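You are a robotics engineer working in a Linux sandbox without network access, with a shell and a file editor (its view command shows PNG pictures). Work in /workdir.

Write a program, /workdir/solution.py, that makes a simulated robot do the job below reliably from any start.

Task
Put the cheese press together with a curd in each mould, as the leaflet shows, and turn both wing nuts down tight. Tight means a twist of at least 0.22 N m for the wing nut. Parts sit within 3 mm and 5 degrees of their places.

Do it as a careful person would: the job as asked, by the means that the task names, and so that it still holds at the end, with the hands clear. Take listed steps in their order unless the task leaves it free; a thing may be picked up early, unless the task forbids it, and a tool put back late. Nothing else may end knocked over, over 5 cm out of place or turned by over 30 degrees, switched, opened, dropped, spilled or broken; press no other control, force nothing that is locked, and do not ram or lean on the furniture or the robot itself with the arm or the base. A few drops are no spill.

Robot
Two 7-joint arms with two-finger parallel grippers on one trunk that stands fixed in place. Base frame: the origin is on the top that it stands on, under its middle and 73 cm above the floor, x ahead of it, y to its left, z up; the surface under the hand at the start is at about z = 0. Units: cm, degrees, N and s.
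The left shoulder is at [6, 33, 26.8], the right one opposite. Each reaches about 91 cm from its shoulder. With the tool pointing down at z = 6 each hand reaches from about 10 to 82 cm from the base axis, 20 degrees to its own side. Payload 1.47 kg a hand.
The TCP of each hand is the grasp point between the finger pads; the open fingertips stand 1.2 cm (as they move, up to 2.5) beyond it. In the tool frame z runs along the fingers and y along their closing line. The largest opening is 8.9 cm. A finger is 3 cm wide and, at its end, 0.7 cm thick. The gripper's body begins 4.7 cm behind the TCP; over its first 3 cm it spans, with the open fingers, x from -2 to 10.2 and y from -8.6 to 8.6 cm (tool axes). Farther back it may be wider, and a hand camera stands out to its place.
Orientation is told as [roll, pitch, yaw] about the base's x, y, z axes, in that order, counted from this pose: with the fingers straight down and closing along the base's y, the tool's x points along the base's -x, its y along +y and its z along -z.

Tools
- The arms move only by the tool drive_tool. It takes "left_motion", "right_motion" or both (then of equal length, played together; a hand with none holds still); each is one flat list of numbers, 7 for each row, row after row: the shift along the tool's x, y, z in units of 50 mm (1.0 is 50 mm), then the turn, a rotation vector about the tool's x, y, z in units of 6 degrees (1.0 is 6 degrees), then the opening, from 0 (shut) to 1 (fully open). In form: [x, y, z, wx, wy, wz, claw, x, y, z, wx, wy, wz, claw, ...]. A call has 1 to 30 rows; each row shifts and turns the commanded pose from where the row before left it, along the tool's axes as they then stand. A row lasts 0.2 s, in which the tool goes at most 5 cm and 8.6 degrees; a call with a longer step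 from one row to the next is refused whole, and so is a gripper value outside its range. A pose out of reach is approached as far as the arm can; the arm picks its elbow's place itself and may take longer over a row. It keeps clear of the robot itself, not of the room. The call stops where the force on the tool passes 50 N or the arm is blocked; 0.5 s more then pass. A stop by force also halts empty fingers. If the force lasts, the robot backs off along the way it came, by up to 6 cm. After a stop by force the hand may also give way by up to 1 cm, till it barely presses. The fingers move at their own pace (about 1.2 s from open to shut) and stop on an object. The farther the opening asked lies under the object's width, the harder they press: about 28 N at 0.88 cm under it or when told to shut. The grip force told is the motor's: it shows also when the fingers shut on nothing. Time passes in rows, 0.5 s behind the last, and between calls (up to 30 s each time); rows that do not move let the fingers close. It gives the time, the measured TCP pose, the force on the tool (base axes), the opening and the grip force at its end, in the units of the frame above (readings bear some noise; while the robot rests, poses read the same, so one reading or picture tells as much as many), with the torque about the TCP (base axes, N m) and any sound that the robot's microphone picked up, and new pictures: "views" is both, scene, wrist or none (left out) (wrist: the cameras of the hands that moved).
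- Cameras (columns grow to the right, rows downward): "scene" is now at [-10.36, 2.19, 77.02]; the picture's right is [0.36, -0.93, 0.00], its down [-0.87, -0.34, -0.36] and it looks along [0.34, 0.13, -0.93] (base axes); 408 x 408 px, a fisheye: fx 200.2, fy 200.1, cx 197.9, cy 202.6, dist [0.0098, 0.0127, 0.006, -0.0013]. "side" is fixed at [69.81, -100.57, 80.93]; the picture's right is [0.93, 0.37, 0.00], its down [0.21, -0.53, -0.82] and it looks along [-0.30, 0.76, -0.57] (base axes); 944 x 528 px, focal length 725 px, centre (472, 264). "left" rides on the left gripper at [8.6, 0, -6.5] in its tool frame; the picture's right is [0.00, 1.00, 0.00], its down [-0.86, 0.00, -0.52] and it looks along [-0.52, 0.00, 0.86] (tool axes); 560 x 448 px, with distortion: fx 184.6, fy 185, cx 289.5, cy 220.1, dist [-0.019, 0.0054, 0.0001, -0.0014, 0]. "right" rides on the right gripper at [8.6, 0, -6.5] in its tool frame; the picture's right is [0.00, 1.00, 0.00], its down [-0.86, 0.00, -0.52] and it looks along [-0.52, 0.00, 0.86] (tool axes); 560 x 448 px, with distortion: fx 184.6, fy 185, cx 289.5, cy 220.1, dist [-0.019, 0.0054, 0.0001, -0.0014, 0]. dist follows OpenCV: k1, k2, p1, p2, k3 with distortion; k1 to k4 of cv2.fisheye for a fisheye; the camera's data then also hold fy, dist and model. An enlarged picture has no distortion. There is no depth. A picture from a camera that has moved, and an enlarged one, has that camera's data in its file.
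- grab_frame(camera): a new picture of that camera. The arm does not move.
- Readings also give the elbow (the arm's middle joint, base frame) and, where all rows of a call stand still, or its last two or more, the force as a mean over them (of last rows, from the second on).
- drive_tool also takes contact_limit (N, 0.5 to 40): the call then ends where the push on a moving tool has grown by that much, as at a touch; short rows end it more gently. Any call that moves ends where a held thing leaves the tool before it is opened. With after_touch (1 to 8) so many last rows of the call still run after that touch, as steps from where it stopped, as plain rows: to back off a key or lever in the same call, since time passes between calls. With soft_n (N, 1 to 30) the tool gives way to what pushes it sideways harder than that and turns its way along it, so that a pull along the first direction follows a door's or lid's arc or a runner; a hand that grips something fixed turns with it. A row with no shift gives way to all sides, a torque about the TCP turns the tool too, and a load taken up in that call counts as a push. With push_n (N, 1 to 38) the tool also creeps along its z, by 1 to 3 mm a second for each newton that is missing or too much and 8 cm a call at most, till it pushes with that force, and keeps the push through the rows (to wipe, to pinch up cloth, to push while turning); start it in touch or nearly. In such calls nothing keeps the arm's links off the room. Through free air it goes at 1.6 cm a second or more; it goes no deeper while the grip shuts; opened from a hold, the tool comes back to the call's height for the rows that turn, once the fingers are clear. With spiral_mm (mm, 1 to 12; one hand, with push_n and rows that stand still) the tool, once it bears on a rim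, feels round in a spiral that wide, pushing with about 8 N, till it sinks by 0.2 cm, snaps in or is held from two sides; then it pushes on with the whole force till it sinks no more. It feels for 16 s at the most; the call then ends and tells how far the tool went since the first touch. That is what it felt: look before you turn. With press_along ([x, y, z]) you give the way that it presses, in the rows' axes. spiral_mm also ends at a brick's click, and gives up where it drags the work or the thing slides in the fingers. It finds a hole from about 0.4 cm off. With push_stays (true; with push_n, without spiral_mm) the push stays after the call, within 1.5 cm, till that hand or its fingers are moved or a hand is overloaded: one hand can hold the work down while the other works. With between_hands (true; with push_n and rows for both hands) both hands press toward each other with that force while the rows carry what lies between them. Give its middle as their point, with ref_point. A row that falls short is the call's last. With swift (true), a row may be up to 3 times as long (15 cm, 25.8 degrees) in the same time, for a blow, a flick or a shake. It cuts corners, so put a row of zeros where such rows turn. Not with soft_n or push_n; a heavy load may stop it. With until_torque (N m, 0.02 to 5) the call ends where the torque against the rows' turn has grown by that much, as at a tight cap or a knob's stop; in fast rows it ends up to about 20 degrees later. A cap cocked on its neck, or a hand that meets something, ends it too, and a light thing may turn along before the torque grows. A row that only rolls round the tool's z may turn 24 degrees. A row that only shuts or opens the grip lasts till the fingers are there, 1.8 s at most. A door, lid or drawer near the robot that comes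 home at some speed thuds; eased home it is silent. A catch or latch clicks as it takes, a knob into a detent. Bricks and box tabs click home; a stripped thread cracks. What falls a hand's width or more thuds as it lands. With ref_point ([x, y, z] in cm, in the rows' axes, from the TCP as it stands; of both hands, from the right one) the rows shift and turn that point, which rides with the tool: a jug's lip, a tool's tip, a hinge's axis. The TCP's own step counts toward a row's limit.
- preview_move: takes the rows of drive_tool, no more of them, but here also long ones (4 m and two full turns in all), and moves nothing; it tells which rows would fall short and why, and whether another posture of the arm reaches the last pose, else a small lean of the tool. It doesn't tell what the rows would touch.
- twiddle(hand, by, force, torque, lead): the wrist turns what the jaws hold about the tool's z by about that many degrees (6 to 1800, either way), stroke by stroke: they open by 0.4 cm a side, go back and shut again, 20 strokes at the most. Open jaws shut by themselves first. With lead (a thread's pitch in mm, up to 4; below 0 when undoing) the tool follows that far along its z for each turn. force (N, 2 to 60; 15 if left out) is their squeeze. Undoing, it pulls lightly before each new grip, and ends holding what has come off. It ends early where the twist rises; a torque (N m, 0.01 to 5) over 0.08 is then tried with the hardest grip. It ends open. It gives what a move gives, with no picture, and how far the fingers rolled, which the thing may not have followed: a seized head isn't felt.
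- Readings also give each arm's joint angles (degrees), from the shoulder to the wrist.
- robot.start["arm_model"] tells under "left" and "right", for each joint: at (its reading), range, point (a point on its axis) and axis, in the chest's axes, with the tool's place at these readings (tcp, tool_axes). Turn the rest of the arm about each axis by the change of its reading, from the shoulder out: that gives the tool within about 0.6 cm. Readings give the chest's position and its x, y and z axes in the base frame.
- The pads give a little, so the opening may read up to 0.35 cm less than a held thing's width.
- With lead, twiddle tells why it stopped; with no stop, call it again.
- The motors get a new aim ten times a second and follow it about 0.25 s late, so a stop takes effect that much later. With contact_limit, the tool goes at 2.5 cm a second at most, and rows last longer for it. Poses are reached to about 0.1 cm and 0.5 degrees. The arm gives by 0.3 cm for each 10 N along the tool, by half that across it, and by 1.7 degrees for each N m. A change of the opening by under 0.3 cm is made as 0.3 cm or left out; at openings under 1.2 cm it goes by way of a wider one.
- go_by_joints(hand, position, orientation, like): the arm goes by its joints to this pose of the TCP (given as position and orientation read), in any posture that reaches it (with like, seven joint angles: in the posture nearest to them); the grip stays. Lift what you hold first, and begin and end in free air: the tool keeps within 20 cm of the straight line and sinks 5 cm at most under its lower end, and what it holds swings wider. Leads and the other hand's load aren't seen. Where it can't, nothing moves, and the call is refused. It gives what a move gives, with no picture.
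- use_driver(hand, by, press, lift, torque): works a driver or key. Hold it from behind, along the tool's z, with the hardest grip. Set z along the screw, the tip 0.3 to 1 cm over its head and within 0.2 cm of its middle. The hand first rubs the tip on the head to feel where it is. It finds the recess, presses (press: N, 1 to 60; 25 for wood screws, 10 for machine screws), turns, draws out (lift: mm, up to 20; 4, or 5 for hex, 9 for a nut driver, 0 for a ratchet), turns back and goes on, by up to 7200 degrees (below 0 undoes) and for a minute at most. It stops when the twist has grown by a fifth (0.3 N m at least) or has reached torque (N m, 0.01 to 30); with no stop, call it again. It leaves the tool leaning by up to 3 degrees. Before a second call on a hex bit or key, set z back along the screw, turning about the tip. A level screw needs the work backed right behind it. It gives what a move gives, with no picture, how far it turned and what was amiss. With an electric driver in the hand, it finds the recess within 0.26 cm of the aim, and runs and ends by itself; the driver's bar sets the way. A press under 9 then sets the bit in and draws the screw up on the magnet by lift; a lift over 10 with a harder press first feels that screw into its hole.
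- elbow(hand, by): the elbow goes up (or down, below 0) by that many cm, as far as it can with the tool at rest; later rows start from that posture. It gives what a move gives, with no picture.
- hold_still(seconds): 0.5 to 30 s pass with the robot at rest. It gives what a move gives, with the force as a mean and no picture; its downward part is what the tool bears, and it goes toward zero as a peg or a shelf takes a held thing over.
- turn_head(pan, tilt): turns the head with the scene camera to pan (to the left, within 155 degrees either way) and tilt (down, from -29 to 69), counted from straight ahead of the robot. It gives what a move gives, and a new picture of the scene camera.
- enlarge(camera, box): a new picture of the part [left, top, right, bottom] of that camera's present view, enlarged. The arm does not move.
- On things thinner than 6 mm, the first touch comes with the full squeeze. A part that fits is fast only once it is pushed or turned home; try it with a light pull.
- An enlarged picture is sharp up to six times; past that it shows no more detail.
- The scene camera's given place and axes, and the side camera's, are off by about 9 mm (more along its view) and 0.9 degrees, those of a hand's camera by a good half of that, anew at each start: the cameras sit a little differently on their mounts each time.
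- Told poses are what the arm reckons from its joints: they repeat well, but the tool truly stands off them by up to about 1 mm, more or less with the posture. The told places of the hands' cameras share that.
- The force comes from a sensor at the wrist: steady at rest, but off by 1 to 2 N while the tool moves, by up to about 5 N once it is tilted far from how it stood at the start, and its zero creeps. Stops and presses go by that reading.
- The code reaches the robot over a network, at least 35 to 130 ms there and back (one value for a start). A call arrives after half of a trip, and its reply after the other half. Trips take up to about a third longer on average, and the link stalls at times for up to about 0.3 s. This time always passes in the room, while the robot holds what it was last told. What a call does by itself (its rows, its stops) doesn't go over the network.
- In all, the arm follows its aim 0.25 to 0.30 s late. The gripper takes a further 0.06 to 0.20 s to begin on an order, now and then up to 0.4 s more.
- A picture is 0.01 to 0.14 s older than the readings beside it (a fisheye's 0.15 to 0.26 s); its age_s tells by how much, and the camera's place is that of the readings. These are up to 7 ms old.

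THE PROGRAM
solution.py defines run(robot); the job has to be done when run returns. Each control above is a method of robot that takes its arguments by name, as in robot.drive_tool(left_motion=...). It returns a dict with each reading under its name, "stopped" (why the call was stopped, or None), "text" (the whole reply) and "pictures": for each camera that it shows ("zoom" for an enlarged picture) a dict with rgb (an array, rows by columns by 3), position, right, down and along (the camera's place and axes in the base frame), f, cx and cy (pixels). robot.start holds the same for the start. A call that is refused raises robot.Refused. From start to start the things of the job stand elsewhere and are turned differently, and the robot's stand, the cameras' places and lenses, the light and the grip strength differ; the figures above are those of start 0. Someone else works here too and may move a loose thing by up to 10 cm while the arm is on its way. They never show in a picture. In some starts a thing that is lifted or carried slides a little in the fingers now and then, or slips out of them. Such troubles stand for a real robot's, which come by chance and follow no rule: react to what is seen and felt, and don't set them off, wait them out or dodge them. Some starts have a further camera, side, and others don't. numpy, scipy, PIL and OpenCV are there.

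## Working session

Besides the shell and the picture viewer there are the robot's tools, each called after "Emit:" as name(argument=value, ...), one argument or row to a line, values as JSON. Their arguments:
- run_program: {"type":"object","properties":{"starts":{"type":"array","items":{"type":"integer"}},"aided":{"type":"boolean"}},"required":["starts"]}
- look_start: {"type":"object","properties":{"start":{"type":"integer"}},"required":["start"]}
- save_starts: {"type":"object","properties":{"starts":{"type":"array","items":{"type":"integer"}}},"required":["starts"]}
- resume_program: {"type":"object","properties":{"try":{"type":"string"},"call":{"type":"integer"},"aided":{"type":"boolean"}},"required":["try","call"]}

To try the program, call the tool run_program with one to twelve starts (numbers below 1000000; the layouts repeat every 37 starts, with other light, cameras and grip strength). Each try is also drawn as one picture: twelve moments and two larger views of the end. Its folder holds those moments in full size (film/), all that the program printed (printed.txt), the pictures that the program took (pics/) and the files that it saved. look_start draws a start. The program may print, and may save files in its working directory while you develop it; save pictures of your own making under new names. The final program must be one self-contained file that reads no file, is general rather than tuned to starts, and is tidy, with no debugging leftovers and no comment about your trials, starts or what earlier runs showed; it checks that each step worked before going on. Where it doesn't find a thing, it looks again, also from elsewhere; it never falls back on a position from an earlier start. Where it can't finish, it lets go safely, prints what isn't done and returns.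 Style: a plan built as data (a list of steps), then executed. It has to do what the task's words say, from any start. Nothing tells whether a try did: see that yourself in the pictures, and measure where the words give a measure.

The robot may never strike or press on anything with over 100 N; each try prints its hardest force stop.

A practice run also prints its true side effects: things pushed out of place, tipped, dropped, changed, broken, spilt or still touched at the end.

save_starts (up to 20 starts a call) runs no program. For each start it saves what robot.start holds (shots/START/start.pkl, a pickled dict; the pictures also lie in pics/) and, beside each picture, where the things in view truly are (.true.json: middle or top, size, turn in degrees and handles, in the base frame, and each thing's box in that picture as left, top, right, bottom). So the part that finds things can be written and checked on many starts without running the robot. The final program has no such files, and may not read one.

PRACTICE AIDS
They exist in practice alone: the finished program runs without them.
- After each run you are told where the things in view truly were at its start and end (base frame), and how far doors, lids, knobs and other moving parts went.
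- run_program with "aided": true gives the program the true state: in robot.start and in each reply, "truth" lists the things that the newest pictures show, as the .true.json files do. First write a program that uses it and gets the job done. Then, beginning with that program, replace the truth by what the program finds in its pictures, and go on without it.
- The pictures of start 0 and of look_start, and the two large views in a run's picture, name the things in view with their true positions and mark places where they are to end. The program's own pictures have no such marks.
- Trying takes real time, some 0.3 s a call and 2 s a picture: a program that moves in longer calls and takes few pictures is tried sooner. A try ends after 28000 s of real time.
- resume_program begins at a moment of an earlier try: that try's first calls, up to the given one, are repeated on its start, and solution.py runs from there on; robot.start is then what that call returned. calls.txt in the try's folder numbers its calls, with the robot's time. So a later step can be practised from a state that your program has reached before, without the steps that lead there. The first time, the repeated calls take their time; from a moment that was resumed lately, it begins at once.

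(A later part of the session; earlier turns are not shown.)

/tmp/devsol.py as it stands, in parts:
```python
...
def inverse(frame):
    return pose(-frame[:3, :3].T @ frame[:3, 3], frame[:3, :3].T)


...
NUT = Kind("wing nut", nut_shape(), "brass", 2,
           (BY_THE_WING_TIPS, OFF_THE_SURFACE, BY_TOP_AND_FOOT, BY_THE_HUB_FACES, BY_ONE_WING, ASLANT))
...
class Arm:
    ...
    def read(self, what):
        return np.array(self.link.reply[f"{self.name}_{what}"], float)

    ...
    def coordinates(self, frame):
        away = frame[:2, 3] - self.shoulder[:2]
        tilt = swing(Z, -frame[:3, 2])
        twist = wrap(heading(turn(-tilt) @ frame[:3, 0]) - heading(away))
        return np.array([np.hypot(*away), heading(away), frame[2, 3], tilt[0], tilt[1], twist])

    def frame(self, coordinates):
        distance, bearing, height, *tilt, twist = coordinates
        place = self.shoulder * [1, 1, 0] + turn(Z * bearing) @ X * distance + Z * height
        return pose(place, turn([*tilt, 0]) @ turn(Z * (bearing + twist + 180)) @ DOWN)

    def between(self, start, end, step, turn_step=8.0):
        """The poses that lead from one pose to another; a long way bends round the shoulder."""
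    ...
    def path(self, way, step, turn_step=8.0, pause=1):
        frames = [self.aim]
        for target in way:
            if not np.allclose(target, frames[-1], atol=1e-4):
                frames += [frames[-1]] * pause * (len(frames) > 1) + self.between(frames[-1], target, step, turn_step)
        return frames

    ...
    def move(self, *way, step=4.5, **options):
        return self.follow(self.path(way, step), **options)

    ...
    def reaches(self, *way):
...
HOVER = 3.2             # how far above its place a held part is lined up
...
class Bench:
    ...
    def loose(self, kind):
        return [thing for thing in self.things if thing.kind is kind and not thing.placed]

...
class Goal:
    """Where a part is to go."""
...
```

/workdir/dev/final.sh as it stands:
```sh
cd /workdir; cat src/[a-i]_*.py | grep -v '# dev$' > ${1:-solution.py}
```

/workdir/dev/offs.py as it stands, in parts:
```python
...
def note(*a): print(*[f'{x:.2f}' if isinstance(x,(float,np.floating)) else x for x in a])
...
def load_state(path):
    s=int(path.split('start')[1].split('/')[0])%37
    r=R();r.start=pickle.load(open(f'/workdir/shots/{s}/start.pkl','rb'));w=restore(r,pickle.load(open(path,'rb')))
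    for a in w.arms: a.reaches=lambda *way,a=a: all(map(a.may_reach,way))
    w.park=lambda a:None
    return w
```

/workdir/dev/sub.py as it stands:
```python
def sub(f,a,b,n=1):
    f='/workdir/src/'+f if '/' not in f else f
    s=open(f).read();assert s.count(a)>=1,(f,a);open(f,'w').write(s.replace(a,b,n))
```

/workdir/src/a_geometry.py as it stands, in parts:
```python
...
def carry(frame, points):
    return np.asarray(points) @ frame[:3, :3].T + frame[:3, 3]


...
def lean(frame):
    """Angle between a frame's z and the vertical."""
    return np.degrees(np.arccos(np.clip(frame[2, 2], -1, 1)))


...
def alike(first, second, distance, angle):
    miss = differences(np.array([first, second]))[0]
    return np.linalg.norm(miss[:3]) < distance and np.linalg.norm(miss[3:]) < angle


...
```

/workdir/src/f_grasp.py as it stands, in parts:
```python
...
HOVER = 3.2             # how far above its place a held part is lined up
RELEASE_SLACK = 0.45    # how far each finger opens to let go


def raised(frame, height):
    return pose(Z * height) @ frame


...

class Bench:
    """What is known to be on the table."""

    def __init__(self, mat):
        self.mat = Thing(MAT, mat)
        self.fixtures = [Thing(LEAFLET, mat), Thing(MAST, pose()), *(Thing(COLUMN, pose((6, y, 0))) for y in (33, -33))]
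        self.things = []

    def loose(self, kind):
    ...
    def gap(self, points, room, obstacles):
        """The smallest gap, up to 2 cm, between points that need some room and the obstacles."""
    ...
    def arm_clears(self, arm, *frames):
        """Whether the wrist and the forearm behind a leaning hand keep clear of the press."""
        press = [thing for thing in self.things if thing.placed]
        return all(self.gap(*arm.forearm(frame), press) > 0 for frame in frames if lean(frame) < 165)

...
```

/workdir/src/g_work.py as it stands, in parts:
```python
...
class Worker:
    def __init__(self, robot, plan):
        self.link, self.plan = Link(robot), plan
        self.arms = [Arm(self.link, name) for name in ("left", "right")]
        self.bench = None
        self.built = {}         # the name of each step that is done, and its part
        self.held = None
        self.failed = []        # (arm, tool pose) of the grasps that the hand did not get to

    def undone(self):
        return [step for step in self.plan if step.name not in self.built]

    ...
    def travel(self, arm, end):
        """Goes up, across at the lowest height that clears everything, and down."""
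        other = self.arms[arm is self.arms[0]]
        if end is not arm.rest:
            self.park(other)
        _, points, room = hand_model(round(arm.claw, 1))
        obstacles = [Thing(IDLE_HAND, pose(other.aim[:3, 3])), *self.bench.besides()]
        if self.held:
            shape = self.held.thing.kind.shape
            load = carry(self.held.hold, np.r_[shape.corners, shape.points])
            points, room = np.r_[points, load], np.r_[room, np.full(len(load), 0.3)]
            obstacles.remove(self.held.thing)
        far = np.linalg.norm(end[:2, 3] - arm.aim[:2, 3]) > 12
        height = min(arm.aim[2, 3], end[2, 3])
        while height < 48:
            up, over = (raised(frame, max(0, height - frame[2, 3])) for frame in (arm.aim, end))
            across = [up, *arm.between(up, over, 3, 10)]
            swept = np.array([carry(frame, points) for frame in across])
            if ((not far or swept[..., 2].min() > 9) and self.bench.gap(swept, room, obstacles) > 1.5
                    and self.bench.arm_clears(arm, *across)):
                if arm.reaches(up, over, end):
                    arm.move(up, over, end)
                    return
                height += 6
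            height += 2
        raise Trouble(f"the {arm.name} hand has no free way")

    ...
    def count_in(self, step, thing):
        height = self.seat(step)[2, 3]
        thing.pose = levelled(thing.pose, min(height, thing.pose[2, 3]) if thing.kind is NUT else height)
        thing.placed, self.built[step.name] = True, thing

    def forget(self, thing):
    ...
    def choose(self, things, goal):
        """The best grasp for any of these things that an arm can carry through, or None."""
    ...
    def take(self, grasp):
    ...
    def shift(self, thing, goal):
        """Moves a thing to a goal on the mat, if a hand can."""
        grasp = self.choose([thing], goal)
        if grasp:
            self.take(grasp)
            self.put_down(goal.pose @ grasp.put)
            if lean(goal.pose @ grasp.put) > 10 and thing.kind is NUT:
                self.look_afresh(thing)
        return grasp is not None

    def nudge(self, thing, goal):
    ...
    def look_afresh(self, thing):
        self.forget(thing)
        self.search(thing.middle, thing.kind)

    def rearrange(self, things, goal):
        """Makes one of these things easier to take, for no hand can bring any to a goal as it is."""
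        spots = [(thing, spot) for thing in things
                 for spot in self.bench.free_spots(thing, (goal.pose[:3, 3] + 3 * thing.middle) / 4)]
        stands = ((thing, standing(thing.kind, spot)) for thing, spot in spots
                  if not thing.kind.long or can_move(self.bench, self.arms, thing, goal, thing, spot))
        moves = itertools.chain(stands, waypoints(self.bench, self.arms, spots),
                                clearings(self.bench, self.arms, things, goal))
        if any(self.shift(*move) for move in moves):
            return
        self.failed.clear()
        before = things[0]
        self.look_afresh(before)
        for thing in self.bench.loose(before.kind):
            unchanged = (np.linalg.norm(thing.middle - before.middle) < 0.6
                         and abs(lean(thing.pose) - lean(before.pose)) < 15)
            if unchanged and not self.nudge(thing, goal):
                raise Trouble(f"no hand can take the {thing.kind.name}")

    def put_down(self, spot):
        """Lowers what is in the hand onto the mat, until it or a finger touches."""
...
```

```bash
cd /workdir && python3 - <<'E'
exec(open('dev/sub.py').read())
sub('g_work.py','''        """Goes up, across at the lowest height that clears everything, and down."""''','''        """Goes up, across at the lowest height that clears everything, and down. A load rises as late as it can."""''')
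sub('g_work.py','''        height = min(arm.aim[2, 3], end[2, 3])
        while height < 48:
            up, over = (raised(frame, max(0, height - frame[2, 3])) for frame in (arm.aim, end))
            across = [up, *arm.between(up, over, 3, 10)]
            swept = np.array([carry(frame, points) for frame in across])
            if ((not far or swept[..., 2].min() > 9) and self.bench.gap(swept, room, obstacles) > 1.5
                    and self.bench.arm_clears(arm, *across)):
                if arm.reaches(up, over, end):
                    arm.move(up, over, end)
                    return
                height += 6
''','''
        def free(way):
            frames = [way[0], *(frame for leg in itertools.pairwise(way) for frame in arm.between(*leg, 3, 10))]
            swept = np.array([carry(frame, points) for frame in frames])
            return ((not far or swept[..., 2].min() > OVER_CLUTTER) and self.bench.gap(swept, room, obstacles) > 1.5
                    and self.bench.arm_clears(arm, *frames))

        height = min(arm.aim[2, 3], end[2, 3])
        while height < 48:
            way = [raised(frame, max(0, height - frame[2, 3])) for frame in (arm.aim, end)]
            if free(way):
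                low = next(filter(free, ramps(arm, *way, points)), None) if self.held and far else None
                note("way", low is not None, *[arm.coordinates(f)[:3] for f in low or way]) if self.held else 0  # dev
                for way in filter(None, (low, way)):
                    if arm.reaches(*way, end):
                        arm.move(*way, end)
                        return
                height += 6
''')
sub('f_grasp.py','''RELEASE_SLACK = 0.45    # how far each finger opens to let go
''','''RELEASE_SLACK = 0.45    # how far each finger opens to let go
OVER_CLUTTER = 9.0      # a long way keeps this high, above anything that lies about
''')
sub('f_grasp.py','''class Bench:''','''def ramps(arm, up, over, points):
    """Ways from above the hand to a high pose that keep some points of the tool low at first; the latest rise first."""
    across = [up, *arm.between(up, over, 3, 10)]
    lowest = min(carry(frame, points)[:, 2].min() for frame in across)
    spare = min(up[2, 3] - arm.aim[2, 3], lowest - OVER_CLUTTER - 0.3)
    for crest in range(len(across) - 2, 1, -2) if spare > 3 else ():
        foot = max(0, crest - round(spare / 3))
        yield [raised(up, -spare), raised(across[foot], -spare), across[crest], over]


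class Bench:''')
# C: no second try of the same waypoint
sub('g_work.py','''        self.failed = []        # (arm, tool pose) of the grasps that the hand did not get to
''','''        self.failed = []        # (arm, tool pose) of the grasps that the hand did not get to
        self.laid = []          # the poses in which things were laid down, to be stood up from there
''')
sub('g_work.py','''        grasp = self.choose([thing], goal)
        if grasp:
            self.take(grasp)
            self.put_down(goal.pose @ grasp.put)
            if lean(goal.pose @ grasp.put) > 10 and thing.kind is NUT:
                self.look_afresh(thing)
        return grasp is not None
''','''        if any(alike(goal.pose, earlier, 3, 15) for earlier in self.laid):
            return False
        grasp = self.choose([thing], goal)
        if grasp:
            self.take(grasp)
            self.put_down(goal.pose @ grasp.put)
            self.laid += [goal.pose] * (lean(goal.pose) > 45)
            if lean(goal.pose @ grasp.put) > 10 and thing.kind is NUT:
                self.look_afresh(thing)
        return grasp is not None
''')
sub('g_work.py','''        """Moves a thing to a goal on the mat, if a hand can."""''','''        """Moves a thing to a goal on the mat, if a hand can and if it has not been laid so before."""''')
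sub('g_work.py','''        self.failed.clear()
        before''','''        self.failed, self.laid = [], []
        before''')
sub('g_work.py','''        thing.placed, self.built[step.name] = True, thing
''','''        thing.placed, self.built[step.name], self.laid = True, thing, []
''')
E
grep -n "def alike" -A6 src/a_geometry.py; grep -n "def lean" -A4 src/a_geometry.py; cat dev/offs.py; cat dev/r11.py; cat dev/build.sh
```

```text
81:def alike(first, second, distance, angle):
82-    miss = differences(np.array([first, second]))[0]
83-    return np.linalg.norm(miss[:3]) < distance and np.linalg.norm(miss[3:]) < angle
84-
85-
86-class Convex:
87-    """The convex hull of some corners, less some convex holes."""
70:def lean(frame):
71-    """Angle between a frame's z and the vertical."""
72-    return np.degrees(np.arccos(np.clip(frame[2, 2], -1, 1)))
73-
74-
import sys,glob;sys.path.insert(0,'/workdir/dev')
exec(compile(open('/workdir/solution.py').read(),'solution.py','exec'))
def note(*a): print(*[f'{x:.2f}' if isinstance(x,(float,np.floating)) else x for x in a])
class R: pass
def load_state(path):
    s=int(path.split('start')[1].split('/')[0])%37
    r=R();r.start=pickle.load(open(f'/workdir/shots/{s}/start.pkl','rb'));w=restore(r,pickle.load(open(path,'rb')))
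    for a in w.arms: a.reaches=lambda *way,a=a: all(map(a.may_reach,way))
    w.park=lambda a:None
    return w
def run(robot):
    global Worker
    w=begin(robot);Worker=lambda *a:w
    _run(robot);note('RESULT',[s.name for s in w.undone()][:1],'real',time.time()-_T0)
cd /workdir; cat src/[a-i]_*.py dev/hooks.py "$@" > solution.py; python3 -m pyflakes solution.py 2>/dev/null | head
```

```bash
cd /workdir && bash dev/build.sh dev/r11.py && cat > /tmp/j.py <<'E'
exec(open('/workdir/dev/offs.py').read())
run=sys.argv[1]
for i in range(0,20):
    w=load_state(f'/workdir/runs/{run}/state_{i:02d}.pkl');step=w.undone()[0]
    if not isinstance(step,Place): break
    _n=note;note=lambda *a:None
    seat=w.seat(step);goal=Goal(seat,step.entry+HOVER,step.kind.drop,3 if step.kind is NUT else 62,final=True)
    g=w.choose(w.bench.loose(step.kind),goal);note=_n
    if not g: print(step.name,'no grasp');continue
    a=g.arm;a.aim=raised(g.tool,5.5);a.claw=g.pinch.width;w.held=g
    o=w.arms[a is w.arms[0]];o.aim=o.rest
    a.move=lambda *way,a=a:print('    rows',len(a.path(way,4.5))-1)
    print(step.name,end=' ');t0=time.time()
    w.travel(a,raised(seat@g.put@inverse(g.hold),step.entry+HOVER));print(f'    {time.time()-t0:.1f}s')
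E
python3 /tmp/j.py 050_start61 2>&1 | paste - - - | cut -c1-200;python3 /tmp/j.py 050_start70 2>&1 | paste - - - | cut -c1-200
```

```text
the pan way False [25.6  14.78 25.6 ] [ 41.79 -34.6   25.6 ]	    rows 19	    0.1s
the mould holder way False [34.17 16.78 25.29] [ 36.11 -34.95  25.29]	    rows 18	    0.1s
mould 1 way True [ 46.09 -67.5   15.02] [ 45.18 -64.35  15.02] [ 44.28 -61.21  18.22] [ 37.97 -39.18  18.22]	    rows 14	    0.1s
mould 2 way True [ 67.37 -77.12  15.02] [ 57.41 -64.77  15.02] [ 50.78 -56.53  28.22] [ 42.48 -46.23  28.22]	    rows 21	    0.1s
mould 3 way True [ 57.8  -77.81  15.73] [ 53.89 -69.92  15.73] [ 48.69 -59.4   27.92] [ 34.38 -30.48  27.92]	    rows 23	    0.2s
curd 1 way True [29.79 23.14 14.29] [33.15 28.02 14.29] [39.85 37.8  27.49] [51.6  54.9  27.49]	    rows 18	    0.1s
curd 2 way False [34.03 36.49 27.49] [46.18 50.28 27.49]	    rows 13	    0.1s
curd 3 way False [ 53.38 -59.09  27.49] [ 34.35 -30.15  27.49]	    rows 17	    0.2s
plunger 1 way False [37.8  21.01 17.5 ] [51.53 54.96 20.2 ]	    rows 10	    0.0s
plunger 2 way True [36.45  1.99 16.3 ] [39.89 19.17 16.3 ] [42.63 32.92 29.5 ] [46.07 50.1  29.5 ]	    rows 19	    0.1s
plunger 3 way True [40.98 29.6  16.3 ] [40.98 29.6  16.3 ] [44.89 36.87 25.5 ] [56.61 58.67 25.5 ]	    rows 15	    0.1s
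spacer 1 way True [39.97  6.61 17.9 ] [35.47 -5.72 22.97] [34.34 -8.8  27.44] [ 30.96 -18.04  31.25]	    rows 11	    0.0s
spacer 2 way False [ 39.81 -12.9   19.1 ] [ 48.22 -52.39  31.25]	    rows 11	    0.0s
the guide bar way False [ 24.02 -67.75  14.16] [ 37.97 -39.21  25.31]	    rows 9	    0.0s
the press bar way True [ 51.11 -33.42  12.03] [ 48.92 -34.39  13.38] [ 44.55 -36.32  21.3 ] [ 37.99 -39.23  25.38]	    rows 10	    0.1s
washer 1 way False [42.97 12.76 11.5 ] [ 30.99 -18.45  24.88]	    rows 9	    0.0s
washer 2 way False [44.51 19.68 11.5 ] [ 48.23 -52.35  24.88]	    rows 17	    0.0s
wing nut 1 no grasp	wing nut 2 no grasp	
the pan way False [25.07  3.38 25.6 ] [ 45.07 -40.06  25.6 ]	    rows 19	    0.2s
the mould holder way False [33.28  8.28 25.29] [ 39.31 -40.8   25.29]	    rows 18	    0.1s
mould 1 way True [19.58 18.94 15.02] [25.53 25.88 15.02] [33.46 35.14 28.22] [47.35 51.34 28.22]	    rows 20	    0.1s
mould 2 way True [ 17.54 -29.5   15.61] [31.61 13.47 15.61] [36.3  27.8  27.81] [42.16 45.7  27.81]	    rows 24	    0.1s
mould 3 way True [ 49.66 -80.6   15.02] [ 44.28 -62.    15.02] [ 43.39 -58.9   19.22] [ 37.12 -37.19  19.22]	    rows 18	    0.1s
curd 1 way True [27.32 -4.57 14.29] [32.04  8.58 14.29] [36.76 21.73 27.49] [47.38 51.33 27.49]	    rows 21	    0.1s
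curd 2 way True [27.99 13.1  14.29] [29.42 16.34 14.29] [35.15 29.28 27.49] [42.32 45.46 27.49]	    rows 17	    0.1s
curd 3 way False [30.35 31.53 27.49] [52.76 55.8  27.49]	    rows 17	    0.1s
plunger 1 way False [37.91 -3.01 17.5 ] [47.31 51.35 20.2 ]	    rows 13	    0.0s
plunger 2 way True [36.13 10.09 16.3 ] [36.75 13.64 16.3 ] [39.21 27.84 29.5 ] [42.29 45.59 29.5 ]	    rows 17	    0.1s
plunger 3 way True [38.57 22.64 16.3 ] [38.57 22.64 16.3 ] [42.12 30.91 25.5 ] [52.77 55.71 25.5 ]	    rows 15	    0.1s
spacer 1 way False [40.62 -0.89 19.1 ] [ 52.38 -55.54  31.25]	    rows 14	    0.0s
spacer 2 way True [45.18 -9.18 17.9 ] [ 39.16 -17.87  22.97] [ 37.65 -20.05  27.44] [ 33.13 -26.57  31.25]	    rows 11	    0.0s
the guide bar way True [ 33.97 -58.73  11.96] [ 33.97 -58.73  11.96] [ 36.97 -53.    21.62] [ 41.48 -44.4   25.31]	    rows 8	    0.1s
the press bar way True [ 50.85 -34.96  12.03] [ 49.29 -36.53  13.38] [ 46.16 -39.67  21.3 ] [ 41.47 -44.38  25.38]	    rows 10	    0.1s
washer 1 way False [42.33  6.02 11.59] [ 52.37 -55.54  24.88]	    rows 16	    0.0s
washer 2 way True [43.25 13.26 11.78] [ 37.34 -10.01  16.04] [ 35.65 -16.66  23.05] [ 33.12 -26.63  24.88]	    rows 13	    0.1s
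wing nut 1 way True [44.24 14.16 12.12] [40.84 25.83 17.19] [39.99 28.75 21.66] [37.44 37.51 25.47]	    rows 11	    0.0s
wing nut 2 no grasp		
```

```bash
cd /workdir && bash dev/final.sh && python3 dev/lint.py solution.py; awk 'length>120' solution.py | wc -l; diff solution.py runs/052_start80/solution.py
```

```text
unused globals {'run'}
stored-only attrs set()
0
1051d1050
< OVER_CLUTTER = 9.0      # a long way keeps this high, above anything that lies about
1066,1075d1064
< def ramps(arm, up, over, points):
<     """Ways from above the hand to a high pose that keep some points of the tool low at first; the latest rise first."""
<     across = [up, *arm.between(up, over, 3, 10)]
<     lowest = min(carry(frame, points)[:, 2].min() for frame in across)
<     spare = min(up[2, 3] - arm.aim[2, 3], lowest - OVER_CLUTTER - 0.3)
<     for crest in range(len(across) - 2, 1, -2) if spare > 3 else ():
<         foot = max(0, crest - round(spare / 3))
<         yield [raised(up, -spare), raised(across[foot], -spare), across[crest], over]
< 
< 
1452d1440
<         self.laid = []          # the poses in which things were laid down, to be stood up from there
1464c1452
<         """Goes up, across at the lowest height that clears everything, and down. A load rises as late as it can."""
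---
>         """Goes up, across at the lowest height that clears everything, and down."""
1476,1482d1463
< 
<         def free(way):
<             frames = [way[0], *(frame for leg in itertools.pairwise(way) for frame in arm.between(*leg, 3, 10))]
<             swept = np.array([carry(frame, points) for frame in frames])
<             return ((not far or swept[..., 2].min() > OVER_CLUTTER) and self.bench.gap(swept, room, obstacles) > 1.5
<                     and self.bench.arm_clears(arm, *frames))
< 
1485,1491c1466,1473
<             way = [raised(frame, max(0, height - frame[2, 3])) for frame in (arm.aim, end)]
<             if free(way):
<                 low = next(filter(free, ramps(arm, *way, points)), None) if self.held and far else None
<                 for way in filter(None, (low, way)):
<                     if arm.reaches(*way, end):
<                         arm.move(*way, end)
<                         return
---
>             up, over = (raised(frame, max(0, height - frame[2, 3])) for frame in (arm.aim, end))
>             across = [up, *arm.between(up, over, 3, 10)]
>             swept = np.array([carry(frame, points) for frame in across])
>             if ((not far or swept[..., 2].min() > 9) and self.bench.gap(swept, room, obstacles) > 1.5
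>                     and self.bench.arm_clears(arm, *across)):
>                 if arm.reaches(up, over, end):
>                     arm.move(up, over, end)
>                     return
1600d1581
<             self.align(views)
1641,1653d1621
<     def align(self, views):
<         """Corrects each picture's camera a little, so that all the pictures by one hand agree about the base."""
<         base = self.built["base"]
<         obstacles = as_obstacles(self.bench.besides(base))
<         for arm in self.arms:
<             own = [view for view in views if view.side == arm.side]
<             agreed = fit_edges(BASE.shape, base.pose, own, obstacles, play=(1, 1, 0.001, 0.001, 0.001, 2)).pose
<             for view in own:
<                 fit = fit_edges(BASE.shape, agreed, [view], obstacles, play=(0.15, 0.15, 0.15, 0.3, 0.3, 0.3),
<                                 pivot=carry(inverse(agreed), view.eye))
<                 if fit.support > 0.4 and fit.count > 80:
<                     view.correct(inverse(view.told) @ agreed @ inverse(fit.pose) @ view.frame)
< 
1661c1629
<         thing.placed, self.built[step.name], self.laid = True, thing, []
---
>         thing.placed, self.built[step.name] = True, thing
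1925,1927c1893
<         """Moves a thing to a goal on the mat, if a hand can and if it has not been laid so before."""
<         if any(alike(goal.pose, earlier, 3, 15) for earlier in self.laid):
<             return False
---
>         """Moves a thing to a goal on the mat, if a hand can."""
1932d1897
<             self.laid += [goal.pose] * (lean(goal.pose) > 45)
1976c1941
<         self.failed, self.laid = [], []
---
>         self.failed.clear()
```

Emit:
save_starts(
  starts=[0],
)

```text
shots/0: start.pkl, pics/000_scene.true.json, pics/000_right.true.json, pics/000_left.true.json, pics/000_side.true.json
```

```bash
cd /workdir && python3 - <<'E'
exec(open('dev/sub.py').read())
sub('g_work.py','''            way = [raised(frame, max(0, height - frame[2, 3])) for frame in (arm.aim, end)]
            if free(way):
                low = next(filter(free, ramps(arm, *way, points)), None) if self.held and far else None
                note("way", low is not None, *[arm.coordinates(f)[:3] for f in low or way]) if self.held else 0  # dev
                for way in filter(None, (low, way)):
''','''            high = [raised(frame, max(0, height - frame[2, 3])) for frame in (arm.aim, end)]
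            if free(high):
                low = filter(free, ramps(arm, *high, points)) if self.held and far else ()
                for way in (*itertools.islice(low, 1), high):
''')
E
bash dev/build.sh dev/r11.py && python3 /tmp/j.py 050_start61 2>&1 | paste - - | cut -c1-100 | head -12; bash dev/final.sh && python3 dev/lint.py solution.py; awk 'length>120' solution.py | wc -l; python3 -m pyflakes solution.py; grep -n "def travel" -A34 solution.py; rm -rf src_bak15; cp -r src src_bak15
```

```text
the pan     rows 19	    0.1s
the mould holder     rows 18	    0.1s
mould 1     rows 14	    0.1s
mould 2     rows 21	    0.1s
mould 3     rows 23	    0.2s
curd 1     rows 18	    0.1s
curd 2     rows 13	    0.0s
curd 3     rows 17	    0.1s
plunger 1     rows 10	    0.0s
plunger 2     rows 19	    0.1s
plunger 3     rows 15	    0.1s
spacer 1     rows 11	    0.0s
unused globals {'run'}
stored-only attrs set()
0
1463:    def travel(self, arm, end):
1464-        """Goes up, across at the lowest height that clears everything, and down. A load rises as late as it can."""
1465-        other = self.arms[arm is self.arms[0]]
1466-        if end is not arm.rest:
1467-            self.park(other)
1468-        _, points, room = hand_model(round(arm.claw, 1))
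1469-        obstacles = [Thing(IDLE_HAND, pose(other.aim[:3, 3])), *self.bench.besides()]
1470-        if self.held:
1471-            shape = self.held.thing.kind.shape
1472-            load = carry(self.held.hold, np.r_[shape.corners, shape.points])
1473-            points, room = np.r_[points, load], np.r_[room, np.full(len(load), 0.3)]
1474-            obstacles.remove(self.held.thing)
1475-        far = np.linalg.norm(end[:2, 3] - arm.aim[:2, 3]) > 12
1476-
1477-        def free(way):
1478-            frames = [way[0], *(frame for leg in itertools.pairwise(way) for frame in arm.between(*leg, 3, 10))]
1479-            swept = np.array([carry(frame, points) for frame in frames])
1480-            return ((not far or swept[..., 2].min() > OVER_CLUTTER) and self.bench.gap(swept, room, obstacles) > 1.5
1481-                    and self.bench.arm_clears(arm, *frames))
1482-
1483-        height = min(arm.aim[2, 3], end[2, 3])
1484-        while height < 48:
1485-            high = [raised(frame, max(0, height - frame[2, 3])) for frame in (arm.aim, end)]
1486-            if free(high):
1487-                low = filter(free, ramps(arm, *high, points)) if self.held and far else ()
1488-                for way in (*itertools.islice(low, 1), high):
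1489-                    if arm.reaches(*way, end):
1490-                        arm.move(*way, end)
1491-                        return
1492-                height += 6
1493-            height += 2
1494-        raise Trouble(f"the {arm.name} hand has no free way")
1495-
1496-    def park(self, arm):
1497-        if arm.tangled or np.linalg.norm(arm.aim[:3, 3] - arm.rest[:3, 3]) > 3:
python3.13: No module named pyflakes
```

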